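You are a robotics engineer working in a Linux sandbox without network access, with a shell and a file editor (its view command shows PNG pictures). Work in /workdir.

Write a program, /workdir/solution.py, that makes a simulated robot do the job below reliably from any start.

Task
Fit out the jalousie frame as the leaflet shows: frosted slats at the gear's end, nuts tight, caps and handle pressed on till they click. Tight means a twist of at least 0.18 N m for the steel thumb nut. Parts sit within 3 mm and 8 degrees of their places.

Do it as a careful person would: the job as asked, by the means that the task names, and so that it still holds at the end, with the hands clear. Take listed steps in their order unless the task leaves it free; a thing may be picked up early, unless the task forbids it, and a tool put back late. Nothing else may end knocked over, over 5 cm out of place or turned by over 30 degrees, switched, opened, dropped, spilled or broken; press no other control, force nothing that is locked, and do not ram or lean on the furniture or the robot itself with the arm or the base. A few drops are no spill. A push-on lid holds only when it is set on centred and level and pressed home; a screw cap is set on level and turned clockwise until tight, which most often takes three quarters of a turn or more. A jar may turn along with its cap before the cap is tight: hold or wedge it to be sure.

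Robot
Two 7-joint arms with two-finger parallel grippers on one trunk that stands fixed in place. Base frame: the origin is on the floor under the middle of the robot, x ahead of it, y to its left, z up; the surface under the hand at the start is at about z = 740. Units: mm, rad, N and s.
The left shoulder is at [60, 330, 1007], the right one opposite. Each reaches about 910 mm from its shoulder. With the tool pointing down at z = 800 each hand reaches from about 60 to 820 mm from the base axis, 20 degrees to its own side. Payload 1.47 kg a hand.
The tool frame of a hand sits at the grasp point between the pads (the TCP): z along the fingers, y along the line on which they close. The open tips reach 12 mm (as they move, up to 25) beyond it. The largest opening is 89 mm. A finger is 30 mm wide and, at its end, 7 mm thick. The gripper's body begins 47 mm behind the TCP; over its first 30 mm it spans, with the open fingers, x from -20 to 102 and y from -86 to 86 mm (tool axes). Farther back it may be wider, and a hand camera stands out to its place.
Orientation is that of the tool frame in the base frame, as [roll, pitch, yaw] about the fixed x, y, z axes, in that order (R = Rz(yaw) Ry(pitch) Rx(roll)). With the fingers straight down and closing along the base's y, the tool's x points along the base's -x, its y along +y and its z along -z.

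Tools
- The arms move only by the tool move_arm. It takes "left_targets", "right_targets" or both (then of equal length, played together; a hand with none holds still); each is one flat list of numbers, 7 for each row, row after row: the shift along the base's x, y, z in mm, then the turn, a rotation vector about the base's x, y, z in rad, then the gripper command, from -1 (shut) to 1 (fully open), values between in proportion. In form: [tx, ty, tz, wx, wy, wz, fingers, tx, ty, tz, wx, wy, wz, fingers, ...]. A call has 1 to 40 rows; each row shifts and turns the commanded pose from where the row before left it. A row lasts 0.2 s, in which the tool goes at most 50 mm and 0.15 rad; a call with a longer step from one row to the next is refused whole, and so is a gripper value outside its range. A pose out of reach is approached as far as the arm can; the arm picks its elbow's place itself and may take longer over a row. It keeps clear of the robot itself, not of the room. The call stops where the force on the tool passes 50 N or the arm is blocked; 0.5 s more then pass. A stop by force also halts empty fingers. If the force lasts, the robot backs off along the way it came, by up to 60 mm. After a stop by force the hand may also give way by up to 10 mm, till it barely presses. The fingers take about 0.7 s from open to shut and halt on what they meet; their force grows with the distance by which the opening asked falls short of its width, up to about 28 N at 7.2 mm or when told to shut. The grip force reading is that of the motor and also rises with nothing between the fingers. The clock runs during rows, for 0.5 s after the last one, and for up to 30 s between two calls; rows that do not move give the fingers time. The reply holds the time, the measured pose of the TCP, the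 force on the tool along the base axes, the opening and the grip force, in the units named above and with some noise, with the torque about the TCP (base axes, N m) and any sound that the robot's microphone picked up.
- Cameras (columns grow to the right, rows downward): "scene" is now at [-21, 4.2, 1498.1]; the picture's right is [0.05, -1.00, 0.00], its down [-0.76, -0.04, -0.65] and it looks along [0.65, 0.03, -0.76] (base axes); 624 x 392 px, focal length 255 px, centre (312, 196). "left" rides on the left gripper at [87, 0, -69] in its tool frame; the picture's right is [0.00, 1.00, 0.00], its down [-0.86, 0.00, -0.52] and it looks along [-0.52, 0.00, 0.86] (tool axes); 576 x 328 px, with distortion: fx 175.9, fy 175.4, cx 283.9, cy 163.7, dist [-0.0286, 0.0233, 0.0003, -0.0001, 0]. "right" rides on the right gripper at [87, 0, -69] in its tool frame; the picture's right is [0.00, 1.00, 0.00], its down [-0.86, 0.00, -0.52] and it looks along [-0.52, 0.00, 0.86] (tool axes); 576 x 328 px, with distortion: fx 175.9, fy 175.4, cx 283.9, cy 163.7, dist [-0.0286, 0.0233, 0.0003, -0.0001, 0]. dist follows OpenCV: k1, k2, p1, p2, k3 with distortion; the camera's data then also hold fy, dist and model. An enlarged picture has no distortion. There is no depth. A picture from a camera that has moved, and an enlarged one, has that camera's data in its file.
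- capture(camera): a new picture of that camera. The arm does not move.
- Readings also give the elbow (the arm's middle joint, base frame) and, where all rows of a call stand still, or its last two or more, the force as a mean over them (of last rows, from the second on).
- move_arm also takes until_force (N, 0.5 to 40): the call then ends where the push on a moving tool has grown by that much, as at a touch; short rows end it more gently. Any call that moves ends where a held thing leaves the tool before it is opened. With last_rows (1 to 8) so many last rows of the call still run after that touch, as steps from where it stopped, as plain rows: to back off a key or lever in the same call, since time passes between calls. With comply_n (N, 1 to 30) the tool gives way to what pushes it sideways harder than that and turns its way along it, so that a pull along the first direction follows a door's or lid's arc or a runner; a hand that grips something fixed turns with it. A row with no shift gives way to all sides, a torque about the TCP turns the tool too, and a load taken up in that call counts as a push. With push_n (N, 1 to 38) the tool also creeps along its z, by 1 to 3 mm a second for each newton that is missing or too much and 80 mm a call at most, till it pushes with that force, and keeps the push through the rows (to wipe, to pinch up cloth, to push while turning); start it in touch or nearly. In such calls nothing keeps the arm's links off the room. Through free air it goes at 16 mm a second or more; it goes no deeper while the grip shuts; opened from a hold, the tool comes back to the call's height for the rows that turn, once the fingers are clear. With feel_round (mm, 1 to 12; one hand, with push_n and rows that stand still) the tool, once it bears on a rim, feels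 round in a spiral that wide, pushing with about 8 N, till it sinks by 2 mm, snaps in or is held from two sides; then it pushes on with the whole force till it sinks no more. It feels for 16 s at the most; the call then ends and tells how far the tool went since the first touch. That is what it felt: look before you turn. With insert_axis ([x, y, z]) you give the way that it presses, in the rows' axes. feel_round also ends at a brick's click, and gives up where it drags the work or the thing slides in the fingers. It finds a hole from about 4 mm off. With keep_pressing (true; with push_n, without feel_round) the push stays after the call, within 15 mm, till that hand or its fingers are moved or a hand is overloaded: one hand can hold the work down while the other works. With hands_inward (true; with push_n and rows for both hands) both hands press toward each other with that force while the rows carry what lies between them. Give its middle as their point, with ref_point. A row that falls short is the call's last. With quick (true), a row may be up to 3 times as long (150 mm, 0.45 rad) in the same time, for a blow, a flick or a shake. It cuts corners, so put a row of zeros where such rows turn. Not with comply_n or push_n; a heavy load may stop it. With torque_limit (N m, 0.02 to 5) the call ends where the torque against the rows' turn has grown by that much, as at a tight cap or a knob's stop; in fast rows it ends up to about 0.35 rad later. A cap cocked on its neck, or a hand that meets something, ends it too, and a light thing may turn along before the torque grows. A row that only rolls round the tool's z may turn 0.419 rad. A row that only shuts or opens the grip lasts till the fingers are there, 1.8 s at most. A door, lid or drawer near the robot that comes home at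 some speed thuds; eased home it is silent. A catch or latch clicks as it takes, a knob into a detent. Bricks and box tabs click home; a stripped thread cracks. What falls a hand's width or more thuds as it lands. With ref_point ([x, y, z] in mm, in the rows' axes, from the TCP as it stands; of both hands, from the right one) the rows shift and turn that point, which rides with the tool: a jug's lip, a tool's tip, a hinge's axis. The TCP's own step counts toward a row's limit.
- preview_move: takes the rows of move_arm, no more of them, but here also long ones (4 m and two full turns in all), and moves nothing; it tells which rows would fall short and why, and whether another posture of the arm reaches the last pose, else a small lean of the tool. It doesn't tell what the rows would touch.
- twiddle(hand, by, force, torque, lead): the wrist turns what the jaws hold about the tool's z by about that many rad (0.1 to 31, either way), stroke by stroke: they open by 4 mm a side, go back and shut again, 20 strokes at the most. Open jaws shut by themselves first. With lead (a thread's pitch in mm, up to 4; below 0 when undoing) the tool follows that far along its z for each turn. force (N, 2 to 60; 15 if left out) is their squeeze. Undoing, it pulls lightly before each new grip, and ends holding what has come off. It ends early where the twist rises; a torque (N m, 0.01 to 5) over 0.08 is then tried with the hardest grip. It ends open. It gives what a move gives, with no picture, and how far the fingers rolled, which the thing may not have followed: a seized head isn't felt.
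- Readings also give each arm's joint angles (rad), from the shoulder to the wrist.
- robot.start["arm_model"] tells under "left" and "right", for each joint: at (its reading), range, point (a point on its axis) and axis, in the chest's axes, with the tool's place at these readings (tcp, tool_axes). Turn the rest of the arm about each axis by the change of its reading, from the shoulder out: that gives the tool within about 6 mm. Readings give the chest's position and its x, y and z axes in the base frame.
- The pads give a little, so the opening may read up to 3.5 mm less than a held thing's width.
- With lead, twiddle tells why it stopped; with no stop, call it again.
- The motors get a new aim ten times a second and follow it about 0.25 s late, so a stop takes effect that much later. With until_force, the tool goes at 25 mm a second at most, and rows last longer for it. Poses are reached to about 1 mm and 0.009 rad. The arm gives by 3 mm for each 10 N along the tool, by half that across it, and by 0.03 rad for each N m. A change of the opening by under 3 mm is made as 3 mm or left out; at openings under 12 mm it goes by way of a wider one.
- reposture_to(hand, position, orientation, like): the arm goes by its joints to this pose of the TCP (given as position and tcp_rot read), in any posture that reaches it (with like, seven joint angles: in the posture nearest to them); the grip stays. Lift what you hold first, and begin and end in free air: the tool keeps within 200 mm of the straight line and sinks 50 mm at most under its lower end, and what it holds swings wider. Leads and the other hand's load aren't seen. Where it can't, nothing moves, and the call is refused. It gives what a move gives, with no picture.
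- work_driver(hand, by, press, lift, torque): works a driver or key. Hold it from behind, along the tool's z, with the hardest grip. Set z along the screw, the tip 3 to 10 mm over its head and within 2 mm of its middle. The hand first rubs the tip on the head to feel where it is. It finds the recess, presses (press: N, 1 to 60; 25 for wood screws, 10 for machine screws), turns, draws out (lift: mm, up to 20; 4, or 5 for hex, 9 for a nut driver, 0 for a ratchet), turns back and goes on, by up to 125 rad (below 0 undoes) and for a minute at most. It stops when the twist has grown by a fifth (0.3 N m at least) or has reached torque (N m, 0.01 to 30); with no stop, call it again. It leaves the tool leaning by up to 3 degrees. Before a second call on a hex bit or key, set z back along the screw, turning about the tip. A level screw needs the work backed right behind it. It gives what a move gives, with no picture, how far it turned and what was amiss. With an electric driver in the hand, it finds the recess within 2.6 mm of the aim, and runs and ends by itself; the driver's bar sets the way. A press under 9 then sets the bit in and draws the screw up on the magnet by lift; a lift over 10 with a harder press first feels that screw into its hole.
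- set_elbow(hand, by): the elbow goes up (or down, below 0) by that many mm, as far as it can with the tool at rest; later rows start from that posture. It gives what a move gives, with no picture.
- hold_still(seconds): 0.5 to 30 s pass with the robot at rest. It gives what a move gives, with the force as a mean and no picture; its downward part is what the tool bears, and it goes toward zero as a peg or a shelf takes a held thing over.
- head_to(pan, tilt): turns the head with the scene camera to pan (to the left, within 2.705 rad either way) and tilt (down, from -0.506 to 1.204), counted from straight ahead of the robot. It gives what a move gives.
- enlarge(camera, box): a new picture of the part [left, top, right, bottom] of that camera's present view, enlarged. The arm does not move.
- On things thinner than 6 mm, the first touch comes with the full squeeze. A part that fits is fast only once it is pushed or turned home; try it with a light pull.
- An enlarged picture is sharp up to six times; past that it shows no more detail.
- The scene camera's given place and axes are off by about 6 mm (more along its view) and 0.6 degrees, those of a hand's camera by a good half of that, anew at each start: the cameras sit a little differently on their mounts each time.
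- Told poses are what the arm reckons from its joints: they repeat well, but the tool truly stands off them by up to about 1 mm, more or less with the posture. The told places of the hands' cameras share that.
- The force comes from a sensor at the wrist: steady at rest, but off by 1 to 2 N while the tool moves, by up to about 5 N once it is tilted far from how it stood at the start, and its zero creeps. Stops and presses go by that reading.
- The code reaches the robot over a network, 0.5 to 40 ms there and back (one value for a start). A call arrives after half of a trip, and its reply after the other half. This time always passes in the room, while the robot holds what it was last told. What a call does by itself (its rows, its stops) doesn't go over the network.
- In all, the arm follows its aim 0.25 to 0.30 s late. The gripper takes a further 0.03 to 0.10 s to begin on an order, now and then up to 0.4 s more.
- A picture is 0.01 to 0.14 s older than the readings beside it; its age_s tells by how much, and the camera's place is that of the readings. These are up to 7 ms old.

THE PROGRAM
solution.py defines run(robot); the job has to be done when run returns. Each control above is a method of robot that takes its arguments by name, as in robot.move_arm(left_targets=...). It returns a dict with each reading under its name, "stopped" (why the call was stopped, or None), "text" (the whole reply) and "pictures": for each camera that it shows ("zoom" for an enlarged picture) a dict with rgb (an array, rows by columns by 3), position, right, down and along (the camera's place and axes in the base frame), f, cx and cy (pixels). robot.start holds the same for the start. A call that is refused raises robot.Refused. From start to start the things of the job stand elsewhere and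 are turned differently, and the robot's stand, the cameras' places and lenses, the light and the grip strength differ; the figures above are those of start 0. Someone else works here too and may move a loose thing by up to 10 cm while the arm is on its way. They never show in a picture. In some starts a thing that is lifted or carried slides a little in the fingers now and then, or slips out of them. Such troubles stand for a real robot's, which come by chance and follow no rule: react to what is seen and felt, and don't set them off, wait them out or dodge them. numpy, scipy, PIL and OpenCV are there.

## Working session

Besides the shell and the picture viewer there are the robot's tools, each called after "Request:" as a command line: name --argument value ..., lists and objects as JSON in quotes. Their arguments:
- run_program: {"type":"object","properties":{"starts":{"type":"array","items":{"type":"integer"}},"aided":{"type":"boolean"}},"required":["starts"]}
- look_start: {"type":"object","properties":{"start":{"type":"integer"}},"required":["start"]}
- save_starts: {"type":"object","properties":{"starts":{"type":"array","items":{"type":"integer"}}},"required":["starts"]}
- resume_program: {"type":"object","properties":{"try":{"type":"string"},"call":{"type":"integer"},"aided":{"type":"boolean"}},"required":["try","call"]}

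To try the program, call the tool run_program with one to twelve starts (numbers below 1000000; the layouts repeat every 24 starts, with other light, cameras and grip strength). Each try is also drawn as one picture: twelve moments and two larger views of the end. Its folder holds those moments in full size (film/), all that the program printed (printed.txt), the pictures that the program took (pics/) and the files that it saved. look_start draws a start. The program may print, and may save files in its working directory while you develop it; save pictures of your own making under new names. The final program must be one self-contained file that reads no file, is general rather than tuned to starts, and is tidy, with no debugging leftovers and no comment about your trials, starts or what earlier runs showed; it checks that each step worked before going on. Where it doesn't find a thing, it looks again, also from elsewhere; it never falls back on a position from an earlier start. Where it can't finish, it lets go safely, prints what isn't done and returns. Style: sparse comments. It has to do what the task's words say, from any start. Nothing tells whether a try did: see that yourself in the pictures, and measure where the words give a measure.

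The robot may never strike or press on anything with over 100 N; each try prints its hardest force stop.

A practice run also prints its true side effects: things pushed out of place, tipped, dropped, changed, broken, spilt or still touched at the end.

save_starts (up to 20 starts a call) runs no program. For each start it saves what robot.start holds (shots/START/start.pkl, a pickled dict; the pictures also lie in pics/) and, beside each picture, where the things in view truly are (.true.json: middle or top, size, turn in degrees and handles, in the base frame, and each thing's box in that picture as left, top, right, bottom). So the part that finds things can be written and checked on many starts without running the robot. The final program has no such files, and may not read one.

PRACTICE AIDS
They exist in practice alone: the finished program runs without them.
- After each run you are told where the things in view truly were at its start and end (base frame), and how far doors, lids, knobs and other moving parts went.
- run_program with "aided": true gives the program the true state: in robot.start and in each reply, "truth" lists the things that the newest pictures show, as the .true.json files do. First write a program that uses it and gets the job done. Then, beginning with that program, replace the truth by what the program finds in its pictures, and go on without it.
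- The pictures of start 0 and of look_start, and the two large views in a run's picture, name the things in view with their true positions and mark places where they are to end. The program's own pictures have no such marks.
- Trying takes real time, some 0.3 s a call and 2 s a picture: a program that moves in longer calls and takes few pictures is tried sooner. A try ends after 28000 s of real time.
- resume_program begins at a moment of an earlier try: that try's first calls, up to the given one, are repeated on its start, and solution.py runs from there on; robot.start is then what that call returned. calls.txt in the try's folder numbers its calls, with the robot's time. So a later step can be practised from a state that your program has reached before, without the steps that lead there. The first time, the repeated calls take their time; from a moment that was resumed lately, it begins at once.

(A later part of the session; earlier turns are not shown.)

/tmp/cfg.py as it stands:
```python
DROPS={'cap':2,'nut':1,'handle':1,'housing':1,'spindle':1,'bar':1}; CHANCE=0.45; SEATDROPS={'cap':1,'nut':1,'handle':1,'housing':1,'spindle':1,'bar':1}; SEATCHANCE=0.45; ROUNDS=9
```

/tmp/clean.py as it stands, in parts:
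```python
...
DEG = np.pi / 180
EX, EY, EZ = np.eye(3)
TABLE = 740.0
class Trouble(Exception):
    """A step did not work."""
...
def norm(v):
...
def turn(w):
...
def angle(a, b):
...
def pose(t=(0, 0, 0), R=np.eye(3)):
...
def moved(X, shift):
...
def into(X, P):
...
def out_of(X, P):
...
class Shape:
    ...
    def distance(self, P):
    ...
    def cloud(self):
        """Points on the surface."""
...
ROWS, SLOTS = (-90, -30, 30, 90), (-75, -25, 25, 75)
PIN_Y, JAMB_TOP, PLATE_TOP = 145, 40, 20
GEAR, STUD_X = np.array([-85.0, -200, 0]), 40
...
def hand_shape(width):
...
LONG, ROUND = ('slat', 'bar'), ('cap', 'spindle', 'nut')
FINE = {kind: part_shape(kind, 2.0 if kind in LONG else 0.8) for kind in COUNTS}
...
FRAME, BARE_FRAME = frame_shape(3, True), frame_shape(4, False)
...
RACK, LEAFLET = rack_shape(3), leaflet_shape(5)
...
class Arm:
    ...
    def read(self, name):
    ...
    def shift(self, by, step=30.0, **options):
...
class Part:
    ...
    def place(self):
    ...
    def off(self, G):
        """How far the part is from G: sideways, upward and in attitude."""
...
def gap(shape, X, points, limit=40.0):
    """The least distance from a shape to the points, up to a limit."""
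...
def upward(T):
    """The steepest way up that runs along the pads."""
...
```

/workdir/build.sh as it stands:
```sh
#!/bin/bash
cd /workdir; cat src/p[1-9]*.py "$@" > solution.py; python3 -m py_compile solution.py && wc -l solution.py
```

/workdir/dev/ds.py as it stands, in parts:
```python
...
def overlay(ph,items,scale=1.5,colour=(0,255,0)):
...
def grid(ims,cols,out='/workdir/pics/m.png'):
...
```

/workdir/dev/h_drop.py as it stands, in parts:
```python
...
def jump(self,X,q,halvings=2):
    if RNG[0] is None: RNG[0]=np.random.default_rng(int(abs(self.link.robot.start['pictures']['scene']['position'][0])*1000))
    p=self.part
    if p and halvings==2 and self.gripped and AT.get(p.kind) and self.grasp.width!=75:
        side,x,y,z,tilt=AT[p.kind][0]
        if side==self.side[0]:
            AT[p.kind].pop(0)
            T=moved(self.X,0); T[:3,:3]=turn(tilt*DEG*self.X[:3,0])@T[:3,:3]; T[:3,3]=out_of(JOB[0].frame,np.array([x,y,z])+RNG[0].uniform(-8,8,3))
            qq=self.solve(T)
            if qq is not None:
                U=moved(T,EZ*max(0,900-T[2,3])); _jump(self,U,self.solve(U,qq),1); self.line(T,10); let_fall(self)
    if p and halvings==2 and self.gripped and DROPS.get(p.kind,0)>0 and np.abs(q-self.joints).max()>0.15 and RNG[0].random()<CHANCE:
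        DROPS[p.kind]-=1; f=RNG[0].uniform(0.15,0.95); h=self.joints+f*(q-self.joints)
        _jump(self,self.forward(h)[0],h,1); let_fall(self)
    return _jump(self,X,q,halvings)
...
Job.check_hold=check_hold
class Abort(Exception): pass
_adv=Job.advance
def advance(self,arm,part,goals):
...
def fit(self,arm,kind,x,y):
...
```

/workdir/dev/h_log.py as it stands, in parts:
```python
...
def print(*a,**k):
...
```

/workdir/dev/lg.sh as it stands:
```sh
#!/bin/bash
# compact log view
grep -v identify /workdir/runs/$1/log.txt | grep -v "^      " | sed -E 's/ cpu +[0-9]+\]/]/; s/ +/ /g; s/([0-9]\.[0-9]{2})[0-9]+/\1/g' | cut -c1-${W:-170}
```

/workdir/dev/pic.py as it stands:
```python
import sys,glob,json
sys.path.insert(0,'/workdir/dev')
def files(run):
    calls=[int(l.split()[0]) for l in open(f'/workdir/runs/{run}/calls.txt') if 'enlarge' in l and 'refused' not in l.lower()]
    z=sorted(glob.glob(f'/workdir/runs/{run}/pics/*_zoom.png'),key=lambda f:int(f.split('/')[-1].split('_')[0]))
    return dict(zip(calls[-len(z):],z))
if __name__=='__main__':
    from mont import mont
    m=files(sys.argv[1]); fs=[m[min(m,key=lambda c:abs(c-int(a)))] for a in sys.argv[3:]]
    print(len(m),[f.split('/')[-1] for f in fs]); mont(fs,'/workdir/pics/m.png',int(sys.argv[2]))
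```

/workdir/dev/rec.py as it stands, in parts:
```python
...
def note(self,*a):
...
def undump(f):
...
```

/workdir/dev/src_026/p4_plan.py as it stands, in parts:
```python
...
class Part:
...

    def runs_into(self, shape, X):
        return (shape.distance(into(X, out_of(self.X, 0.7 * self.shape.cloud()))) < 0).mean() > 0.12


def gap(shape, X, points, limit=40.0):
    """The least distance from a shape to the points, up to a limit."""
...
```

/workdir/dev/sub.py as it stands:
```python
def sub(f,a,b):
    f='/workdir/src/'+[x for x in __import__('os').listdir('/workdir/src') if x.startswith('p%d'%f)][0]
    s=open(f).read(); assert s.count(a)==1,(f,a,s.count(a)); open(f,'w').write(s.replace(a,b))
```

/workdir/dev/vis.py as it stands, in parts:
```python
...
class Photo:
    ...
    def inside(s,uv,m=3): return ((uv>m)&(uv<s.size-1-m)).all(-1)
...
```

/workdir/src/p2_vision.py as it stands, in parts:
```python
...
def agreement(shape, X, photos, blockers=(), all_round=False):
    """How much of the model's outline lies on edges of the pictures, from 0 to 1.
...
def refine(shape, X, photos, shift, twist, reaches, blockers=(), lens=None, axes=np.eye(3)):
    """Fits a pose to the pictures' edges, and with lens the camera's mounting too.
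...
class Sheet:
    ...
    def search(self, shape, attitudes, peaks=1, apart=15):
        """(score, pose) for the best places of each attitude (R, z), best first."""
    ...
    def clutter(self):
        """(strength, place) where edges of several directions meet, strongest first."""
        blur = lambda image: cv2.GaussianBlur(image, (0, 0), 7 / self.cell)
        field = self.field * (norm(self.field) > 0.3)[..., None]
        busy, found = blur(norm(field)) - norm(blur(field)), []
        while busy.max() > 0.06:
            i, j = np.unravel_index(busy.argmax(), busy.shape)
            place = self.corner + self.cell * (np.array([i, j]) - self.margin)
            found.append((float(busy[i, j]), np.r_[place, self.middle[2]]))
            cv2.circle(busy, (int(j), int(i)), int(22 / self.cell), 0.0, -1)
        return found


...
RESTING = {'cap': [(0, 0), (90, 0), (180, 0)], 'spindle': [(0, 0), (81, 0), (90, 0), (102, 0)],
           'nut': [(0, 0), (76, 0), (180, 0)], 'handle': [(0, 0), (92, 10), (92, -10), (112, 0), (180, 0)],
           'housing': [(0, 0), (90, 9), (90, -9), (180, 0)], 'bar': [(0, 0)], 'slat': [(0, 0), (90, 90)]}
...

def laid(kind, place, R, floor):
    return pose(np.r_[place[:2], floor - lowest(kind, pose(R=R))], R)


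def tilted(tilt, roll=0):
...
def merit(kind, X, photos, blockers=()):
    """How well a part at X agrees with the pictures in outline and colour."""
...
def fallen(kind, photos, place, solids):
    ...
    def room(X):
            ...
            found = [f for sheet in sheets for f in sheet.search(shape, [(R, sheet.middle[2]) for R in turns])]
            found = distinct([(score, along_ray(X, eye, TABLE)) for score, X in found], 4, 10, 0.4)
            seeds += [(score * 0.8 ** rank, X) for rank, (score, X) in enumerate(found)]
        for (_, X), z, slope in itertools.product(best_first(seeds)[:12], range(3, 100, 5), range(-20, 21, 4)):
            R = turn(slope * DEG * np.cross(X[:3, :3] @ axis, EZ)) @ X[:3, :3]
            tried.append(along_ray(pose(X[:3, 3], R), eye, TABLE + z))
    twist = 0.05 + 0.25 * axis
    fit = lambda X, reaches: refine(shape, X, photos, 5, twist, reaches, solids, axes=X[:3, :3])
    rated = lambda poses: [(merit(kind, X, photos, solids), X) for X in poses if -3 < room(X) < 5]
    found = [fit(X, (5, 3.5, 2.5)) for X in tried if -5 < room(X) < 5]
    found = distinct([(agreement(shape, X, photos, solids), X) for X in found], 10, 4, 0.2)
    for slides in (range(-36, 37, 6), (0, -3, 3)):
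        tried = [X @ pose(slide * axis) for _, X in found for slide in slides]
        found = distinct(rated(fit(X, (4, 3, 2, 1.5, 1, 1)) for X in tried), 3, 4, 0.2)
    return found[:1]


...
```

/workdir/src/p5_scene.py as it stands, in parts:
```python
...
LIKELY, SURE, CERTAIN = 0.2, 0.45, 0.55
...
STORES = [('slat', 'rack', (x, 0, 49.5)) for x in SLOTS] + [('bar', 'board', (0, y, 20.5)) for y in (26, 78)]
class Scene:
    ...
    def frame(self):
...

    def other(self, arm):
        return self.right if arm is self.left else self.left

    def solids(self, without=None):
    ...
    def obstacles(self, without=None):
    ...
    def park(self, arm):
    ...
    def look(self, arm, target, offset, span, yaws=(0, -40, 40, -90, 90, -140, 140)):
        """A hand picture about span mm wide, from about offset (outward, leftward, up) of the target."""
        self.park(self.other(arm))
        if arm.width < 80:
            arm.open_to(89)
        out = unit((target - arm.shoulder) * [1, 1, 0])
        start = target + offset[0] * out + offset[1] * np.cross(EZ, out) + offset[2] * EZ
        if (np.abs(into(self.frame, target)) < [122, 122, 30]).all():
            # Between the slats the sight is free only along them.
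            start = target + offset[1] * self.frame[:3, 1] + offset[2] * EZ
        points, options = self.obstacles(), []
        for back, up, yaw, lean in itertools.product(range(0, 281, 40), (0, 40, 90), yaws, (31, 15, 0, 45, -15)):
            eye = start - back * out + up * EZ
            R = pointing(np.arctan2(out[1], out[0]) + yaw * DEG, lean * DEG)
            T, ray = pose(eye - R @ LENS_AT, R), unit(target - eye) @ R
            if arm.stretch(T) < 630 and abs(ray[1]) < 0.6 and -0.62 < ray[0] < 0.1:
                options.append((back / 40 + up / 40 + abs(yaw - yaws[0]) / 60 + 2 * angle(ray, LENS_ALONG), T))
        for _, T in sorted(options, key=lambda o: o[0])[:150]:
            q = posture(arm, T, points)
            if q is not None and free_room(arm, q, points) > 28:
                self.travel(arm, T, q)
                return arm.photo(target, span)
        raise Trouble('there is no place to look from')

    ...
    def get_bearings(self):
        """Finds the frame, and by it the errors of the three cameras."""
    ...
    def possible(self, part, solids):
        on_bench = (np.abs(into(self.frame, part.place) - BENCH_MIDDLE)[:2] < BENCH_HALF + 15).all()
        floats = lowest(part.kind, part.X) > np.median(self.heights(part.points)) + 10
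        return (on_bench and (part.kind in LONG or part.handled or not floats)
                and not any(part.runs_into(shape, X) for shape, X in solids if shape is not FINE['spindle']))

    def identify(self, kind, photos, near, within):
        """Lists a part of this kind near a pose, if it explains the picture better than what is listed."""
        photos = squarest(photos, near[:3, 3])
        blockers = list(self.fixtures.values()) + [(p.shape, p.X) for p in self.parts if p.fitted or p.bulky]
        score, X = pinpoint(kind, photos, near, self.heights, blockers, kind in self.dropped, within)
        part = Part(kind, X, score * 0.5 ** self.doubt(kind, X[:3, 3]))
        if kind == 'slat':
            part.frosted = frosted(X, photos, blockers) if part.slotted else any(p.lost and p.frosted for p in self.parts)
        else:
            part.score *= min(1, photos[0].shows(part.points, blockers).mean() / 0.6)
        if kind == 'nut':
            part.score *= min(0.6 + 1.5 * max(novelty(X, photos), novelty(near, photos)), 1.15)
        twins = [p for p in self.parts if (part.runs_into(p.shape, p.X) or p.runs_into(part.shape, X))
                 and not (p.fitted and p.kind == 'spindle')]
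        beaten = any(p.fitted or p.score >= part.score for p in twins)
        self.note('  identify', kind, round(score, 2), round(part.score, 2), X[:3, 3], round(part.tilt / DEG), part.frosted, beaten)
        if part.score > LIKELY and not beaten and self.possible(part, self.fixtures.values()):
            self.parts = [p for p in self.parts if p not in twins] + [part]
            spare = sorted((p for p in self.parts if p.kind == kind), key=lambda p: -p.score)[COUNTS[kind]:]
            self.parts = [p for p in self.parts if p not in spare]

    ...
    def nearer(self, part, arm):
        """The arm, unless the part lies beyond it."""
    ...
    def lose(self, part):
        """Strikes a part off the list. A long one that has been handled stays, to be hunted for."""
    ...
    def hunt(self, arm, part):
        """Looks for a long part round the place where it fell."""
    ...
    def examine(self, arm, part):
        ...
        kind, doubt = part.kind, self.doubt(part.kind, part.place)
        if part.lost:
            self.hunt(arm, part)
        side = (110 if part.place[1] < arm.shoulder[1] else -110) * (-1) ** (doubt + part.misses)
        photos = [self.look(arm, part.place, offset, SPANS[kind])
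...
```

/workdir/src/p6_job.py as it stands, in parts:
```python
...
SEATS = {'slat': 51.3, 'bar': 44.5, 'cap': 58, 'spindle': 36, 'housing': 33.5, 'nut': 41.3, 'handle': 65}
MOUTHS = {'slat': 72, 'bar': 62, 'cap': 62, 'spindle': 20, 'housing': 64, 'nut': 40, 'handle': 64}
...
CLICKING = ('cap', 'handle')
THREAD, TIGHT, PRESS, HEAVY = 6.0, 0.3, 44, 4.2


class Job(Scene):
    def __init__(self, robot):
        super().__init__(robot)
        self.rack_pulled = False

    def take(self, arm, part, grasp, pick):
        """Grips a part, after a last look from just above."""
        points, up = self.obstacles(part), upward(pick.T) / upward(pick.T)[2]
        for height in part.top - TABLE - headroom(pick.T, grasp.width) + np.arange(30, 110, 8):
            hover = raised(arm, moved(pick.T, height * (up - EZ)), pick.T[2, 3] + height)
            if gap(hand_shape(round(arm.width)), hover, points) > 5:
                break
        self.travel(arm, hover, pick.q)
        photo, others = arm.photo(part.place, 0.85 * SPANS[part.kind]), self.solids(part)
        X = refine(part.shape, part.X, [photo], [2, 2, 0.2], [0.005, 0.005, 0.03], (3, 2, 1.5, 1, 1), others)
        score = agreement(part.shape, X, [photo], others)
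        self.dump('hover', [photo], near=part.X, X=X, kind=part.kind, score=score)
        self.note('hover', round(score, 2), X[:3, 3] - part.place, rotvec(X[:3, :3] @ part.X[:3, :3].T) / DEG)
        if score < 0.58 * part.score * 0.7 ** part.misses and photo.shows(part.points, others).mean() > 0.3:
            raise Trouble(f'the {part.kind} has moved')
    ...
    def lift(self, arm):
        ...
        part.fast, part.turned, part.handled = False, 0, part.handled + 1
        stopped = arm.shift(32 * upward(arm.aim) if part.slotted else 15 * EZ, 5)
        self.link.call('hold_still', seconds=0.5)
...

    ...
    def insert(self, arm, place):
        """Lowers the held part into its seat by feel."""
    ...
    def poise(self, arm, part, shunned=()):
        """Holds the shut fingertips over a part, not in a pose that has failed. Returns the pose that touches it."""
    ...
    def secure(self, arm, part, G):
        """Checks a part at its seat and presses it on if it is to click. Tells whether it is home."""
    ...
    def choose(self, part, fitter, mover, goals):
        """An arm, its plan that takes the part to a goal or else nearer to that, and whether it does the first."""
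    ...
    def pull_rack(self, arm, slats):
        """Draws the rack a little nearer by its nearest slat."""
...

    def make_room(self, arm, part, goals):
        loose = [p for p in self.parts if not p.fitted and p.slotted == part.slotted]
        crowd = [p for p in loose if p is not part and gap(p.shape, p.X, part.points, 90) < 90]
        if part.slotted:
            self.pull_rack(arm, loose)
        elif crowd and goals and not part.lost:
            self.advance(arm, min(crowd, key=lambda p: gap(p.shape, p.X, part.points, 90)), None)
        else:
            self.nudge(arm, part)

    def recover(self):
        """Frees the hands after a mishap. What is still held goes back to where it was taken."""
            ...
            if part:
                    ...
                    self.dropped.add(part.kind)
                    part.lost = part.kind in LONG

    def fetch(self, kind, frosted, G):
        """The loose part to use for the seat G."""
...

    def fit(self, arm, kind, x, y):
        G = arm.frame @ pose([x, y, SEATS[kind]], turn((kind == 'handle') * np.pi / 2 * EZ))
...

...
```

```bash
cd /workdir && cat > /tmp/e11.py <<'E'
from sub import sub
sub(2,'''        """(strength, place) where edges of several directions meet, strongest first."""
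        blur = lambda image: cv2.GaussianBlur(image, (0, 0), 7 / self.cell)
        field = self.field * (norm(self.field) > 0.3)[..., None]
        busy, found = blur(norm(field)) - norm(blur(field)), []
''','''        """(strength, place) where there are edges other than long straight ones, strongest first."""
        blur = lambda image, width=7: cv2.GaussianBlur(image, (0, 0), width / self.cell)
        field = self.field * (norm(self.field) > 0.3)[..., None]
        busy, found = blur(norm(field)) - np.minimum(norm(blur(field)), 7 * norm(blur(field, 50))), []
''')
sub(2,'''def laid(kind''','''def runs_into(kind, X, shape, Y):
    return (shape.distance(into(Y, out_of(X, 0.7 * FINE[kind].cloud()))) < 0).mean() > 0.12


def laid(kind''')
sub(2,'''    rated = lambda poses: [(merit(kind, X, photos, solids), X) for X in poses if -3 < room(X) < 5]
''','''    rated = lambda poses: [(merit(kind, X, photos, solids), X) for X in poses
                           if -3 < room(X) < 5 and not any(runs_into(kind, X, *solid) for solid in near)]
''')
sub(4,'''

    def runs_into(self, shape, X):
        return (shape.distance(into(X, out_of(self.X, 0.7 * self.shape.cloud()))) < 0).mean() > 0.12
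''','\n')
sub(5,"not any(part.runs_into(shape, X) for shape, X in solids if shape is not FINE['spindle']))","not any(runs_into(part.kind, part.X, *solid) for solid in solids if solid[0] is not FINE['spindle']))")
sub(5,"(part.runs_into(p.shape, p.X) or p.runs_into(part.shape, X))","(runs_into(kind, X, p.shape, p.X) or runs_into(p.kind, p.X, part.shape, X))")
sub(5,'''        if part.lost:
            self.hunt(arm, part)''','''        if part.lost and part.score < CERTAIN:
            self.hunt(arm, part)''')
sub(6,'''                    part.lost = part.kind in LONG
''','''                    if part.kind in LONG:
                        self.lose(part)
''')
sub(5,'''    def other(self, arm):''','''    def inside(self, place, half=(140, 160)):
        return (np.abs(into(self.frame, place)[:2]) < half).all()

    def other(self, arm):''')
sub(5,"if (np.abs(into(self.frame, target)) < [122, 122, 30]).all():","if self.inside(target, 122) and target[2] < TABLE + 30:")
sub(6,"stopped = arm.shift(32 * upward(arm.aim) if part.slotted else 15 * EZ, 5)","stopped = arm.shift((62 if self.inside(part.place) else 32) * upward(arm.aim) if part.slotted else 15 * EZ, 5)")
sub(6,'''    def make_room(self, arm, part, goals):
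        loose = [p for p in self.parts if not p.fitted and p.slotted == part.slotted]
        crowd = [p for p in loose if p is not part and gap(p.shape, p.X, part.points, 90) < 90]
        if part.slotted:
            self.pull_rack(arm, loose)
        elif crowd and goals and not part.lost:
            self.advance(arm, min(crowd, key=lambda p: gap(p.shape, p.X, part.points, 90)), None)
        else:
''','''    def take_out(self, slat):
        """Puts a slat from the frame back into the rack, to be fitted anew."""
        rack = self.fixtures['rack'][1]
        photo = self.look(self.left, rack[:3, 3], (-30, 0, 280), 450)
        rack = refine(RACK, rack, [photo], [4, 4, 0.1], [1e-3, 1e-3, 0.03], (6, 4, 3, 2, 1.5), self.solids()[4:])
        self.note('take out', rack[:3, 3] - self.fixtures['rack'][1][:3, 3], agreement(RACK, rack, [photo]))
        self.fixtures['rack'], self.rack_pulled, slat.fitted = (RACK, rack), True, False
        self.advance(self.left, slat, [(0, rack @ pose(place)) for kind, _, place in STORES if kind == 'slat'])

    def make_room(self, arm, part, goals):
        """Does something about a part that can't be gripped as it lies."""
        apart = lambda other: gap(other.shape, other.X, part.points, 90)
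        loose = [p for p in self.parts if not p.fitted and p.slotted == part.slotted]
        crowd = [p for p in loose if p is not part and apart(p) < 90]
        walls = [p for p in self.parts if p.slotted and self.inside(p.place) and apart(p) < 75]
        if part.slotted:
            self.pull_rack(arm, loose)
        elif walls and 'rack' in self.fixtures and self.inside(part.place, 122) and part.place[2] < TABLE + 25:
            self.take_out(min(walls, key=lambda p: apart(p) + p.place[0] / 2))
        elif crowd and goals and not part.lost:
            self.advance(arm, min(crowd, key=apart), None)
        else:
''')
s=open('src/p6_job.py').read()
i=s.index("    def fit(self, arm, kind, x, y):")
s=s[:i]+'''    def work_on(self, seat):
        """Takes one step toward filling a seat."""
        arm, kind, G = seat.arm, seat.kind, seat.arm.frame @ seat.X
        goals = [(0, G)]
        if kind == 'slat':
            # At the edge of reach a slat may go in leaning.
            mouth = moved(G, (TABLE + MOUTHS[kind] - 6 - G[2, 3]) * EZ)
            goals += [(3 + a, mouth @ pose(R=turn(-a * DEG * EY)) @ pose([0, 0, 27.5])) for a in (2, 4, 6, 8)]
        if seat.part not in self.parts:
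            seat.part = self.fetch(kind, kind == 'slat' and seat.X[0, 3] < 0, G)
        part = seat.part
        strays = [p for p in self.parts if p is not part and not p.fitted and not p.slotted and p.misses < 3
                  and (gap(FINE[kind], G, p.points) < 10 or self.inside(p.place))]
        busy = (strays + [part])[0]
        try:
            if strays:
                self.advance(self.right, busy, None)
            elif part.off(G)[0] < 15 and self.secure(arm, part, G):
                part.X, part.fitted = G, True
            else:
                self.advance(arm, part, goals)
        except Trouble as trouble:
            print(f'Trying again: {trouble}.')
            busy.misses += 1
            self.recover()
            if busy.misses % 2 == 0 or busy not in self.parts:
                self.search()

    def open_seats(self):
        return [seat for seat in self.seats if not (seat.part and seat.part.fitted)]


def run(robot):
    job = Job(robot)
    try:
        job.get_bearings()
        job.search()
        while job.open_seats():
            seat = job.open_seats()[0]
            job.note('=====', seat.arm.side, seat.kind, *seat.X[:2, 3]) if not seat.steps else None
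            seat.steps += 1
            if seat.steps > PATIENCE:
                raise Trouble(f'the {seat.kind} could not be fitted')
            job.work_on(seat)
        print('The jalousie is fitted out.')
    except Trouble as trouble:
        print(f'Stopped: {trouble}. Not done: {", ".join(seat.kind for seat in job.open_seats())}.')
    with contextlib.suppress(Trouble):
        job.recover()
    for arm in job.arms:
        with contextlib.suppress(Trouble):
            job.park(arm)
'''
s=s.replace('''THREAD, TIGHT, PRESS, HEAVY = 6.0, 0.3, 44, 4.2


class Job(Scene):
    def __init__(self, robot):
        super().__init__(robot)
        self.rack_pulled = False
''','''THREAD, TIGHT, PRESS, HEAVY = 6.0, 0.3, 44, 4.2
PATIENCE = 24


class Seat:
    """A place on the frame, the arm that serves it and the part that is meant for it."""

    def __init__(self, arm, kind, x, y):
        self.arm, self.kind, self.part, self.steps = arm, kind, None, 0
        self.X = pose([x, y, SEATS[kind]], turn((kind == 'handle') * np.pi / 2 * EZ))


class Job(Scene):
    def __init__(self, robot):
        super().__init__(robot)
        self.rack_pulled, (left, right) = False, self.arms
        self.seats = [Seat(left, 'slat', x, 0) for x in ROWS]
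        self.seats += [Seat(arm, 'bar', 0, arm.sign * PIN_Y) for arm in (right, left)]
        self.seats += [Seat(arm, 'cap', x, arm.sign * PIN_Y) for arm in (right, left) for x in (90, -90)]
        gear = ('spindle', 0), ('housing', 0), ('nut', STUD_X), ('nut', -STUD_X), ('handle', 0)
        self.seats += [Seat(right, kind, GEAR[0] + x, GEAR[1]) for kind, x in gear]
''')
s=s.replace("(6, 4, 3, 2, 1.5), self.solids()[4:])","(6, 4, 3, 2, 1.5), [(p.shape, p.X) for p in self.parts])")
open('src/p6_job.py','w').write(s)
h=open('dev/h_drop.py').read()
i=h.index("class Abort")
h=h[:i]+'''_work=Job.work_on
def work_on(self,seat):
    JOB[0]=self
    self.seats=[s for s in self.seats if s.kind not in SKIP and (s.kind,round(s.X[0,3]),round(s.X[1,3])) not in SKIP]
    if seat in self.seats: _work(self,seat)
    if self.link.readings['t']>TMAX: raise Trouble('TIME')
Job.work_on=work_on
SEATDROPS={}; SEATCHANCE=0.5; PATIENCE=12; AT={}; DROPS={}; CHANCE=0.6; SKIP=(); TMAX=3000
'''
open('dev/h_drop.py','w').write(h)
E
PYTHONPATH=dev python3 /tmp/e11.py && ./build.sh dev/h_log.py; cat > dev/t_gap2.py <<'E'
from rec import *
job,ph,d=undump(glob.glob('/workdir/runs/'+sys.argv[1]+'*')[0])
job.parts=base=[p for p in job.parts if p.fitted]
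F=job.frame; kind='cap'; rng=np.random.default_rng(int(sys.argv[2])); print(F[:3,3]); n=0
while n<int(sys.argv[3]):
    X=laid(kind,out_of(F,np.array([rng.choice([-107,-107,60,60,107,0,-60])+rng.uniform(-18,18),rng.uniform(-117,117),0.])),turn(rng.uniform(0,6.28)*EZ)@tilted(*RESTING[kind][rng.choice([0,1,1,1,2])]),TABLE)
    part=Part(kind,X); job.parts=list(base)
    if min(s.distance(into(Y,part.points)).min() for s,Y in job.solids())<0: continue
    n+=1; job.parts.append(part); t=time.time(); o=[into(F,part.place).round(),'t%.0f'%(part.tilt/DEG)]
    for k in range(4):
        arm,f,final=job.choose(part,job.right,job.nearer(part,job.right),None)
        if f: o.append('%s cost %.1f w%d lean %.0f'%(arm.side,f[0],f[1].width,angle(f[2].T[:3,2],-EZ)/DEG)); break
        apart = lambda other: gap(other.shape, other.X, part.points, 90)
        walls=[p for p in job.parts if p.slotted and apart(p)<75]
        if not walls:
            class Stop(Exception): pass
            def stop(*a): raise Stop()
            arm.open_to=stop
            try: job.poise(arm,part)
            except Stop: o.append('NUDGE')
            except Trouble: o.append('STUCK')
            break
        w=min(walls,key=lambda p:apart(p)+p.place[0]/2); job.parts.remove(w); o.append('out %.0f'%into(F,w.place)[0])
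    print(*o,'%.0fs'%(time.time()-t),flush=True)
E
cd dev; export OMP_NUM_THREADS=1; ls ../runs/029_start109 | grep examine_cap | head -4;  timeout 420 python3 t_gap2.py 028_start83/d0464 1 14 > /tmp/a.txt 2>&1 & timeout 420 python3 t_gap2.py $(ls ../runs/029_start109/*examine_cap* | head -1 | sed 's/.*runs.//') 2 14 > /tmp/b.txt 2>&1; wait; cat /tmp/a.txt /tmp/b.txt
```

```text
2048 solution.py
d0375_examine_cap.pkl
d0424_examine_cap.pkl
d0454_examine_cap.pkl
d0460_examine_cap.pkl
[654.86  75.13 740.  ]
[ 76. -83.   7.] t90 out 32 out 92 left cost 14.6 w15 lean 55 17s
[-110.   77.    7.] t90 out -88 out -28 NUDGE 50s
[ 10. -46.   7.] t90 right cost 12.4 w18 lean 0 5s
[-63. -69.   9.] t0 out -88 right cost 2.7 w15 lean 0 100s
[ 8. 10.  9.] t180 out -28 right cost 5.4 w15 lean 10 27s
[17.  4.  9.] t0 right cost 8.0 w15 lean 5 15s
[70. 26.  7.] t90 left cost 16.2 w18 lean 0 7s
[ 61. -10.   9.] t0 out 32 left cost 2.1 w15 lean 10 39s
[73. 22.  7.] t90 left cost 6.5 w15 lean 0 2s
[60.  3.  9.] t180 out 32 left cost 2.0 w15 lean 5 18s
[-49. -72.   9.] t0 right cost 4.2 w15 lean 10 8s
[ 52. -67.   9.] t180 out 32 right cost 5.2 w15 lean 5 19s
[ 17. -82.   9.] t180 out 32 right cost 4.6 w15 lean 0 43s
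[57. 21.  9.] t180 out 32 left cost 2.3 w15 lean 5 21s
[705.27 124.96 739.93]
[-7. 74.  8.] t90 out -29 left cost 14.8 w15 lean 5 16s
[ 68. -73.   8.] t90 out 31 out 91 left cost 6.2 w15 lean 25 8s
[66. 15.  8.] t90 out 31 left cost 13.6 w15 lean 5 7s
[  6. -18.   8.] t90 left cost 14.4 w15 lean 0 4s
[-53. -25.   9.] t180 out -89 right cost 4.3 w15 lean 5 27s
[60. 92.  8.] t90 left cost 7.1 w15 lean 5 3s
[-45.  -7.   8.] t90 left cost 10.1 w15 lean 5 4s
[73. 34.  8.] t90 out 31 out 91 left cost 6.3 w18 lean 15 8s
[110.  85.   8.] t90 out 91 out 31 STUCK 6s
[64. 77.  9.] t180 left cost 4.0 w15 lean 5 2s
[ 10. -22.   8.] t90 left cost 9.9 w15 lean 5 3s
[-71.  24.   9.] t0 out -89 left cost 1.8 w15 lean 0 57s
[64.  1.  8.] t90 out 31 left cost 12.3 w18 lean 15 5s
[ 3. 27.  8.] t90 left cost 7.8 w18 lean 0 5s
```

```bash
cd /workdir && sed -i "s/if side==self.side\[0\]:/if side==self.side[0] and (p.kind!='cap' or all(s.part.fitted for s in JOB[0].seats[:4])):/" dev/h_drop.py && echo "AT={'cap':[('l',-108,20,130,0),('l',58,0,135,0)]}; SKIP=('spindle','housing','nut','handle',('cap',90,-145),('cap',-90,-145),('bar',0,-145)); TMAX=1900" > /tmp/cfg.py; ./build.sh dev/h_log.py dev/h_drop.py /tmp/cfg.py
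```

```text
2088 solution.py
```

Request:
run_program --starts '[103,109]'

```text
start 103: the program ran to its end; ended at 1473 s after 701 calls; force stops 0; side effects: none; picture: runs/030_start103/film.png
truly, at the start (base frame, mm): frosted glass slat middle [731.0, 430.0, 789.0], turned -117.0 degrees; frosted glass slat middle [820.0, 385.0, 789.0], turned -117.0 degrees; green glass slat middle [686.0, 453.0, 789.0], turned -117.0 degrees; green glass slat middle [775.0, 408.0, 789.0], turned -117.0 degrees; link bar middle [685.0, -220.0, 760.0], turned -87.0 degrees; link bar middle [685.0, -269.0, 760.0], turned -90.0 degrees; worm spindle middle [582.0, -185.0, 751.0], turned -9.0 degrees; gear housing middle [926.0, -246.0, 753.0], turned 40.0 degrees; keeper cap middle [607.0, -320.0, 758.0], turned -90.0 degrees; keeper cap middle [408.0, -171.0, 749.0], turned 162.0 degrees; keeper cap middle [666.0, -460.0, 749.0], turned -104.0 degrees; keeper cap middle [437.0, -424.0, 749.0], turned 116.0 degrees; steel thumb nut middle [650.0, -320.0, 765.0], turned -90.0 degrees; steel thumb nut middle [683.0, -503.0, 751.0], turned 156.0 degrees; tee handle middle [767.0, -457.0, 750.0], turned -143.0 degrees; fittings board middle [685.0, -295.0, 751.0], turned -90.0 degrees
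truly, at the end (base frame, mm): frosted glass slat middle [675.0, 465.0, 789.0], turned -117.0 degrees; frosted glass slat middle [624.0, 75.0, 791.0], turned 90.0 degrees; green glass slat middle [744.0, 74.0, 791.0], turned 90.0 degrees; green glass slat middle [685.0, 75.0, 791.0], turned 90.0 degrees; link bar middle [656.0, 221.0, 784.0], turned 90.0 degrees; link bar middle [685.0, -269.0, 760.0], turned -90.0 degrees; worm spindle middle [582.0, -185.0, 751.0], turned -9.0 degrees; gear housing middle [926.0, -246.0, 753.0], turned 40.0 degrees; keeper cap middle [607.0, -320.0, 758.0], turned -90.0 degrees; keeper cap middle [549.0, 106.0, 747.0], turned -21.0 degrees; keeper cap middle [437.0, -424.0, 749.0], turned 116.0 degrees; steel thumb nut middle [650.0, -320.0, 765.0], turned -90.0 degrees; steel thumb nut middle [683.0, -503.0, 751.0], turned 156.0 degrees; tee handle middle [767.0, -457.0, 750.0], turned -143.0 degrees
Trying again: the bar has slipped.
Trying again: the cap has slipped.
Trying again: the cap was missed.
Trying again: the cap was missed.
Stopped: the slat could not be fitted. Not done: slat, cap, cap.

start 109: the program ran to its end; ended at 1190 s after 686 calls; force stops 0; side effects: none; picture: runs/030_start109/film.png
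truly, at the start (base frame, mm): frosted glass slat middle [708.0, 482.0, 789.0], turned -66.0 degrees; frosted glass slat middle [800.0, 523.0, 789.0], turned -66.0 degrees; green glass slat middle [663.0, 462.0, 789.0], turned -66.0 degrees; green glass slat middle [754.0, 503.0, 789.0], turned -66.0 degrees; link bar middle [735.0, -167.0, 760.0], turned -90.0 degrees; link bar middle [735.0, -219.0, 760.0], turned -90.0 degrees; worm spindle middle [762.0, -413.0, 768.0], turned -176.0 degrees; gear housing middle [810.0, -100.0, 753.0], turned -89.0 degrees; keeper cap middle [654.0, -285.0, 758.0], turned -18.0 degrees; keeper cap middle [577.0, -225.0, 749.0], turned -112.0 degrees; keeper cap middle [635.0, -433.0, 749.0], turned -24.0 degrees; keeper cap middle [543.0, -368.0, 749.0], turned -172.0 degrees; steel thumb nut middle [700.0, -270.0, 765.0], turned -90.0 degrees; steel thumb nut middle [685.0, -419.0, 751.0], turned -179.0 degrees; tee handle middle [741.0, -331.0, 757.0], turned 60.0 degrees
truly, at the end (base frame, mm): frosted glass slat middle [615.0, 124.0, 792.0], turned -90.0 degrees; frosted glass slat middle [676.0, 124.0, 791.0], turned 90.0 degrees; green glass slat middle [736.0, 124.0, 791.0], turned 90.0 degrees; green glass slat middle [795.0, 124.0, 791.0], turned -90.0 degrees; link bar middle [705.0, 270.0, 784.0], turned -90.0 degrees; link bar middle [735.0, -219.0, 760.0], turned -90.0 degrees; worm spindle middle [762.0, -413.0, 768.0], turned -176.0 degrees; gear housing middle [810.0, -100.0, 753.0], turned -89.0 degrees; keeper cap middle [654.0, -285.0, 758.0], turned -18.0 degrees; keeper cap middle [795.0, 270.0, 798.0], turned -53.0 degrees; keeper cap middle [635.0, -433.0, 749.0], turned -24.0 degrees; keeper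 cap middle [615.0, 270.0, 798.0], turned -98.0 degrees; steel thumb nut middle [700.0, -270.0, 765.0], turned -90.0 degrees; steel thumb nut middle [685.0, -419.0, 751.0], turned -179.0 degrees; tee handle middle [741.0, -331.0, 757.0], turned 60.0 degrees
Trying again: the cap has slipped.
Trying again: the cap has slipped.
The jalousie is fitted out.
```

```bash
cd /workdir; W=180 dev/lg.sh 030_start103 | sed -n '/FORCED DROP cap/,$p' | head -80
```

```text
[ 613.6 315] FORCED DROP cap [548.53 102.47 854.21]
[ 614.9 316] < move_arm {} | heard: thud
Trying again: the cap has slipped.
[ 627.1 327] examine cap 0.68 [548.09 107.27 747.5 ] [-0.35 4.8 -1.52] 90.0
[ 659.9 330] take out [-4.48 2.48 -0.01] 0.68
[ 667.1 336] examine slat 0.76 [563.67 76.1 791.55] [-0.26 -0.25 0.42] 0.3
[ 667.1 336] plan slat left final cost 1.6 leans 0/0 w 5 slack 18/11 [0. 0. 4.71] [ 0. 0. 20.] [680.76 455.15 814.06] [ 0. -0. -1.]
[ 678.7 339] hover 0.91 [ 0.23 -0. 0. ] [0.01 0. 0.1 ]
[ 686.6 343] grip 4.8 5 [ 0.49 -0.32 0.53] [ 0.5 0.4 -0.2]
[ 690.8 345] load 2.2
[ 698.5 351] held 0.86 [-0.18 1.21 0.14] 0.1 4.8
[ 709.7 354] down 0 [ 0.03 0.49 -0. ] [ 0.13 0.2 30.41] [-0.3 -0.1 -1.6] 4.8
[ 711.2 355] down 1 [ 0.03 0.49 -0. ] [ 0.47 0.08 29.71] [-0.1 0.4 -1.3] 4.8
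[ 715.2 356] < move_arm {'push_n': 8, 'feel_round': 3} | the left tool went since the first touch: [0.4, -1.3, -29.5] / stopped in row 2 (left hand): it sank and bears again, or is
[ 715.2 356] down 2 [ 0.03 0.49 -0. ] [ 0.51 -1.63 0.31] [-1. -0.2 0.5] 5.1
[ 729.0 367] examine cap 0.67 [548.72 105.95 747.5 ] [ 0.64 -1.32 -0. ] 90.0
[ 729.0 367] plan cap right stage cost 7.1 leans 0/0 w 18 slack 12/11 [-7. 0. 21.1] [0. 0. 0.] [ 559.82 -481.34 768.6 ] [-0. -0. -1.]
[ 736.5 371] hover 0.67 [0.17 0.29 0.06] [-0.04 0.02 -0.5 ]
[ 740.9 374] descent stopped in row 6 (right hand): the force on the tool changed by as much as was asked; the commanded pose now lies on the row's line, as far along as the tool g
Trying again: the cap was missed.
[ 746.8 392] survey 
[ 759.4 400] examine cap 0.67 [548.57 106.06 747.5 ] [-0.32 -0.19 -0.06] 90.0
[ 759.4 400] plan cap right stage cost 7.3 leans 0/0 w 18 slack 12/11 [-7. 0. 21.1] [0. 0. 0.] [ 559.82 -481.34 768.6 ] [-0. -0. -1.]
[ 768.1 405] hover 0.67 [0.07 0.33 0.06] [-0.03 0.02 -0.36]
[ 772.2 408] descent stopped in row 5 (right hand): the force on the tool changed by as much as was asked; the commanded pose now lies on the row's line, as far along as the tool g
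Trying again: the cap was missed.
[ 785.7 418] examine slat 0.79 [681.14 456.93 789.35] [-0.16 2.93 -0.3 ] 0.0
[ 785.7 418] plan slat left final cost 1.6 leans 0/0 w 5 slack 18/11 [0. 0. 4.71] [ 0. 0. 20.] [563.93 76.34 815.84] [ 0. 0. -1.]
[ 795.2 423] hover 0.9 [ 0.04 -0.01 -0. ] [-0. 0.01 -0.02]
[ 803.5 427] grip 4.8 5 [-0.08 -0.22 -0.37] [-0.2 0. -0.2]
[ 806.4 429] load 2.2
[ 814.8 435] held 0.85 [-0.22 1.88 -0.53] -0.1 4.8
[ 825.5 438] down 0 [-0.3 -0.26 -0. ] [ 0.36 -1.01 39.62] [ 0.3 -1.7 -2.7] 4.8
[ 830.4 439] down 1 [-0.3 -0.26 -0. ] [ 1.11 -1.16 0.32] [-0.7 -1.9 3.6] 4.8
[ 835.9 444] check 0.92 [-0. 0.8 -0.34] [ 0. -0.5 0.13]
[ 844.3 451] examine cap 0.68 [548.18 107.32 747.5 ] [-0.46 0.93 -0.06] 90.0
[ 877.7 454] take out [-1.96 1.32 -0.01] 0.69
[ 884.9 460] examine slat 0.73 [563.75 79.03 794.13] [-0.18 2.69 3.01] 0.7
[ 884.9 460] plan slat left final cost 1.6 leans 0/0 w 5 slack 18/11 [0. 0. 4.71] [ 0. 0. 20.] [678.84 456.54 814.06] [ 0. -0. -1.]
[ 896.2 463] hover 0.9 [ 0.24 0. -0. ] [0. 0.01 0.09]
[ 903.8 467] grip 4.8 5 [ 0.53 -0.18 0.15] [-0.9 0. 0.3]
[ 908.0 469] load 2.7
[ 915.8 475] held 0.82 [ 1.46 3.47 -2.9 ] 0.2 4.8
[ 926.9 478] down 0 [ 0.31 0.46 -0. ] [ 0.14 -0.06 29.59] [-0.6 -0.2 -2.4] 4.8
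[ 930.8 479] down 1 [ 0.31 0.46 -0. ] [ 0.09 -0.53 0.09] [-2.9 -0.9 4.1] 4.8
[ 942.5 489] examine slat 0.82 [677.68 457.13 789.35] [-1.57 0.67 -0.09] 0.0
[ 942.5 489] plan slat left final cost 1.6 leans 0/0 w 5 slack 18/11 [0. 0. 4.71] [ 0. 0. 20.] [563.93 76.34 815.84] [ 0. 0. -1.]
[ 951.9 494] hover 0.91 [-0.02 0.01 -0. ] [-0.01 -0.01 0.02]
[ 959.8 498] grip 4.8 5 [ 0.65 -0.35 0.34] [-0.1 -1. 0.1]
[ 962.8 500] load 2.4
[ 971.3 506] held 0.85 [-0.28 2.06 -0.58] -0.1 4.8
[ 982.4 509] down 0 [-0.08 -0.16 -0. ] [ 0.36 -0.67 30.72] [-0.5 -1.2 -2.6] 4.8
[ 986.7 510] down 1 [-0.08 -0.16 -0. ] [ 0.44 -0.67 3.12] [-0.1 -1.8 -2. ] 4.8
[1003.8 511] down 2 [-0.08 -0.16 -0. ] [ 1.56 -1.52 2.82] [-4.6 1.2 5.2] 5.1
[1008.9 516] check 0.92 [-0.01 0.47 0.51] [-0.02 -0.54 0.12]
[1017.2 523] examine cap 0.68 [548.28 107.4 747.5 ] [ 0.1 0.08 -0. ] 90.0
[1050.7 526] take out [-2.18 0.87 -0.01] 0.69
[1057.1 532] examine slat 0.74 [563.96 77.25 791.58] [0.02 0.91 0.45] 0.2
[1057.1 532] plan slat left final cost 1.6 leans 0/0 w 5 slack 18/11 [0. 0. 4.71] [ 0. 0. 20.] [676.64 457.36 814.05] [-0. -0. -1.]
[1068.0 535] hover 0.91 [ 0.14 -0. 0. ] [0.01 0. 0.06]
[1075.7 539] grip 4.8 5 [ 0.39 -0.57 0.01] [-0.4 0.3 0.8]
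[1079.8 541] load 2.2
[1087.6 547] held 0.85 [-0.14 1.23 0.45] 0.3 4.8
[1098.5 550] down 0 [ 0.16 0.49 -0. ] [ 0.22 -0.3 30.05] [-1.1 0.2 -1.8] 4.8
[1100.0 551] down 1 [ 0.16 0.49 -0. ] [ 0.61 -0.17 28.85] [-0.2 0.1 -1.7] 5.1
[1119.0 552] down 2 [ 0.16 0.49 -0. ] [-0.75 -2.81 -0.26] [-0.4 -2. 6.7] 5.1
[1130.9 562] examine slat 0.77 [675.67 458.08 789.34] [-0.39 3.04 0.26] 0.0
[1130.9 562] plan slat left final cost 1.6 leans 0/0 w 5 slack 18/11 [0. 0. 4.71] [ 0. 0. 20.] [563.93 76.34 815.84] [ 0. 0. -1.]
[1140.4 567] hover 0.9 [ 0.25 -0.12 -0. ] [-0. 0.01 -0.01]
[1148.0 571] grip 4.8 5 [-0.02 -0.55 -0.15] [-0.5 -1.3 0.3]
[1151.0 573] load 2.4
[1159.4 579] held 0.77 [-0.53 2.1 -9.59] 0.2 4.8
[1170.2 582] down 0 [ 0.12 -0.21 -0. ] [ 0.17 -1.27 31.02] [-1.3 -1. -1.9] 4.8
[1174.3 583] down 1 [ 0.12 -0.21 -0. ] [ 0.37 -1.33 -2.18] [-0.9 -2.8 -0.1] 4.8
[1179.0 588] check 0.92 [-0. 0.8 -0.14] [-0. -0.5 0.07]
[1186.6 595] examine cap 0.69 [548.16 107.39 747.5 ] [-0.12 -0.01 0. ] 90.0
[1220.1 598] take out [-0.94 3.65 -0. ] 0.69
[1226.4 604] examine slat 0.73 [563.45 77.27 791.5 ] [-0.48 0.93 0.37] 0.1
[1226.4 604] plan slat left final cost 1.6 leans 0/0 w 5 slack 18/11 [0. 0. 4.71] [ 0. 0. 20.] [675.66 460.91 814.06] [-0. 0. -1.]
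[1237.3 607] hover 0.9 [0.33 0. 0. ] [0.01 0. 0.09]
```

```bash
cd /workdir && W=180 dev/lg.sh 030_start109 | sed -n '/FORCED DROP cap/,$p' | grep -v "hover\|load" | head -70
```

```text
[ 627.1 339] FORCED DROP cap [599.47 133.49 847.18]
[ 628.4 340] < move_arm {} | heard: thud
Trying again: the cap has slipped.
[ 641.0 351] examine cap 0.82 [607.29 154.61 750.48] [ 7.81 20.12 1.47] 157.2
[ 673.9 354] take out [-0.2 -0.74 -0.02] 0.68
[ 679.5 360] examine slat 0.89 [616.79 124.43 791.29] [0.41 0.24 0.1 ] 0.2
[ 679.5 360] plan slat left final cost 1.8 leans 0/0 w 5 slack 18/11 [0. 0. 4.71] [ 0. 0. 20.] [633.54 447.23 814.31] [-0. -0. -1.]
[ 699.1 367] grip 5.1 5 [-0.83 -0.4 0.49] [-3.4 0.2 0. ]
[ 709.7 375] held 0.92 [ 0.51 -0.72 0.29] 0.1 4.8
[ 724.6 378] down 0 [0. 0. 0.] [-0.01 -0.24 -0.2 ] [-0.3 0.4 -3.1] 4.8
[ 738.9 389] examine cap 0.76 [609.94 152.74 749. ] [ 2.65 -1.87 -1.48] 180.0
[ 738.9 389] plan cap right stage cost 2.7 leans 10/10 w 15 slack 12/11 [-7. 0. 21.08] [0. 0. 1.] [446.84 27.66 769.97] [ 0.09 0.15 -0.98]
[ 751.4 397] grip 15.6 15 [ 0.42 0.19 -0.01] [0.4 0.2 0.3]
[ 760.9 405] held 0.73 [ 0.25 0.13 -0.01] -0.3 15.6
[ 765.7 407] set down [0.37 0.37 0.13]
[ 781.1 419] examine slat 0.86 [633.67 446.19 789.29] [ 0.23 -0.74 -0.11] 0.0
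[ 781.1 419] plan slat left final cost 1.7 leans 0/0 w 5 slack 18/11 [0. 0. 4.71] [ 0. 0. 20.] [616.38 124.19 815.91] [ 0. -0. -1.]
[ 796.1 426] grip 5.1 5 [ 0.16 -0.33 -0.2 ] [-0.5 0.3 -0.7]
[ 805.7 434] held 0.81 [0.26 0.53 1.34] 0.1 4.8
[ 820.1 437] down 0 [-0.31 -0.06 -0. ] [-0.56 -0.66 0.3 ] [-0.5 0.1 -3. ] 4.8
[ 824.9 442] check 0.92 [-0.01 -0.15 0.69] [ 0.01 -0.47 0.05]
[ 833.7 450] examine cap 0.79 [446.81 24.62 749. ] [ 1.18 -0.63 -0.12] 180.0
[ 833.7 450] plan cap left stage cost 6.7 leans 60/5 w 15 slack 18/11 [-11. 0. 21.08] [0. 0. 1.] [531.06 374.59 769.37] [-0.04 0.08 -1. ]
[ 859.0 459] grip 15.0 15 [-0.31 -0.1 0.73] [-0.8 0.9 -0.9]
[ 867.4 465] FORCED DROP cap [768.84 119.73 859.25]
[ 868.8 466] < move_arm {} | heard: thud
Trying again: the cap has slipped.
[ 878.1 486] survey 
[ 891.4 493] examine cap 0.79 [769.67 118.36 749. ] [ 1.03 -1.28 -0.02] 180.0
[ 891.4 493] plan cap left stage cost 5.0 leans 10/10 w 15 slack 18/11 [-7. 0. 21.08] [0. 0. 1.] [527.92 386.5 769.97] [ 0.15 0.09 -0.98]
[ 917.4 501] grip 15.3 15 [-0.2 -0.26 0.43] [-0.2 0.4 1.3]
[ 929.9 509] held 0.72 [ 0.19 -1.17 0.11] -0.1 15.3
[ 934.9 511] set down [ 0.45 -0.27 0. ]
[ 948.1 523] examine cap 0.79 [525.44 384.37 749. ] [-0.1 -0.23 -0.01] 180.0
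[ 948.1 523] plan cap left stage cost 6.7 leans 60/5 w 15 slack 18/11 [-11. 0. 21.08] [0. 0. 1.] [531.06 374.59 769.37] [-0.04 0.08 -1. ]
[ 972.1 532] grip 15.6 15 [-0.03 -0.01 0.02] [-0.7 1.2 -0.6]
[ 977.4 536] < REFUSED reposture_to was refused: it found no way there; nothing moved
[ 984.4 541] held 0.74 [ 0.41 -0.09 -0.6 ] -0.4 15.6
[ 989.2 543] set down [-0.06 -0.67 -0.41]
[1002.1 555] examine cap 0.6 [532.9 376.53 747.5 ] [ 7.83 -7.69 -1.84] 90.0
[1002.1 555] plan cap left final cost 11.0 leans 65/25 w 15 slack 18/11 [-11. 0. 21.08] [0. 0. 4.] [791.29 287.64 816.35] [ 0.11 -0.41 -0.91]
[1020.3 564] grip 15.0 15 [ 0.19 -0.35 -0.39] [-0.9 0.2 -0.3]
[1025.2 568] < REFUSED reposture_to was refused: it found no way there; nothing moved
[1033.6 573] held 0.63 [ 1.3 -0.33 0.74] -1.4 15.0
[1038.3 575] down 0 [0.53 0.09 0. ] [ 0.08 0.16 10.86] [-1.1 -0.1 -0.6] 15.0
[1041.5 576] down 1 [0.53 0.09 0. ] [0.11 0.18 2.06] [-4.2 0.6 6.1] 15.0
[1046.7 581] check 0.72 [-0.26 -0.08 1.83] [-0.11 -0.04 0. ]
[1054.6 586] press [ 0.26 0. -0.97] [0.97 0. 0.26] 609.24
[1063.7 592] < move_arm {} | heard: snap
[1063.7 592] push 5 [ 1.78 -0.18 13.6 ] 7.9 [-2.4 0.1 13.3]
[1069.8 598] check 0.84 [-0.06 -0.11 0.8 ] [ 0.02 0.05 -0. ]
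[1069.8 598] ===== left cap -90.0 145.0
[1081.8 607] examine cap 0.81 [ 543.18 -368.21 749. ] [-1.63 0.97 0. ] 0.0
[1081.8 607] plan cap right stage cost 1.4 leans 0/0 w 15 slack 18/11 [ 0. 0. 19.08] [0. 0. 1.] [445.23 4.86 769.08] [ 0. 0. -1.]
[1095.1 616] grip 15.0 15 [ 0.01 0.49 -0.1 ] [0.1 0. 0.4]
[1104.5 624] held 0.67 [0.17 0.35 0.53] -0.0 15.0
[1109.1 626] set down [0.14 0.71 0.46]
[1125.2 639] examine cap 0.84 [446.27 4.82 749. ] [ 0.91 -0.71 -0.46] 0.0
[1125.2 639] plan cap left final cost 2.6 leans 0/0 w 15 slack 18/11 [ 0. 0. 19.08] [0. 0. 1.] [616.2 269.19 817.97] [ 0. -0. -1.]
[1142.2 648] grip 15.6 15 [0.16 0.29 0.03] [-0.3 0.4 -0.8]
[1151.8 656] held 0.72 [0.91 0.53 0.09] -0.5 15.6
[1157.6 658] down 0 [ 0.07 0.17 -0. ] [0.36 0.11 1.6 ] [-0.5 -0.3 -0.3] 15.6
[1162.3 663] check 0.82 [-0. 0.02 1.36] [ 0.06 -0.09 0. ]
[1169.8 667] press [ 0. 0. -1.] [1. 0. 0.] 488.78
[1181.4 675] < move_arm {} | heard: snap
[1181.4 675] push 7 [ 5.38 -1.45 19.6 ] 7.8 [-5. 0.4 28. ]
[1187.9 681] check 0.82 [-0.01 -0.07 0.47] [ 0.02 0.11 -0. ]
The jalousie is fitted out.
```

```bash
cd /workdir/dev && grep descent ../runs/030_start103/log.txt | sed 's/stopped.*got//'; cat > /tmp/t1.py <<'E'
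import sys; sys.path.insert(0,'/workdir/dev')
from rec import *
a=[]
for f in ('d0367','d0371'):
    job,ph,d=undump(glob.glob('/workdir/runs/030_start103/'+f+'*')[0])
    for p in ph: a.append(overlay(p,[(FINE['cap'],d['X']),(FRAME,job.frame)],1))
print(into(job.frame,d['X'][:3,3]),d['X'][:3,2]@job.frame[:3,:3],job.left.frame[:3,3]-job.right.frame[:3,3])
job,ph,d=undump(glob.glob('/workdir/runs/030_start103/d0367*')[0]); part=job.parts[d['part']]; part.X=d['X']
arm,f,final=job.choose(part,job.right,job.right,None); T=f[2].T; print(into(job.frame,T[:3,3]),T[:3,:3],f[2].slack,gap(hand_shape(30),T,job.obstacles(part)))
grid(a,2)
E
OMP_NUM_THREADS=1 python3 /tmp/t1.py
```

```text
[ 740.9 374 cpu 381] descent  [ 0.34 -0.34  6.14]
[ 772.2 408 cpu 389] descent  [ 0.58 -1.19  8.74]
[-105.57   31.08    7.57] [-0.42 -0.91  0.  ] [-0.49  1.25 -0.15]
[-99.34  27.93  28.62] [[ 0.91 -0.41 -0.  ]
 [-0.41 -0.91 -0.  ]
 [-0.    0.   -1.  ]] 12 1.7080576803488725
```

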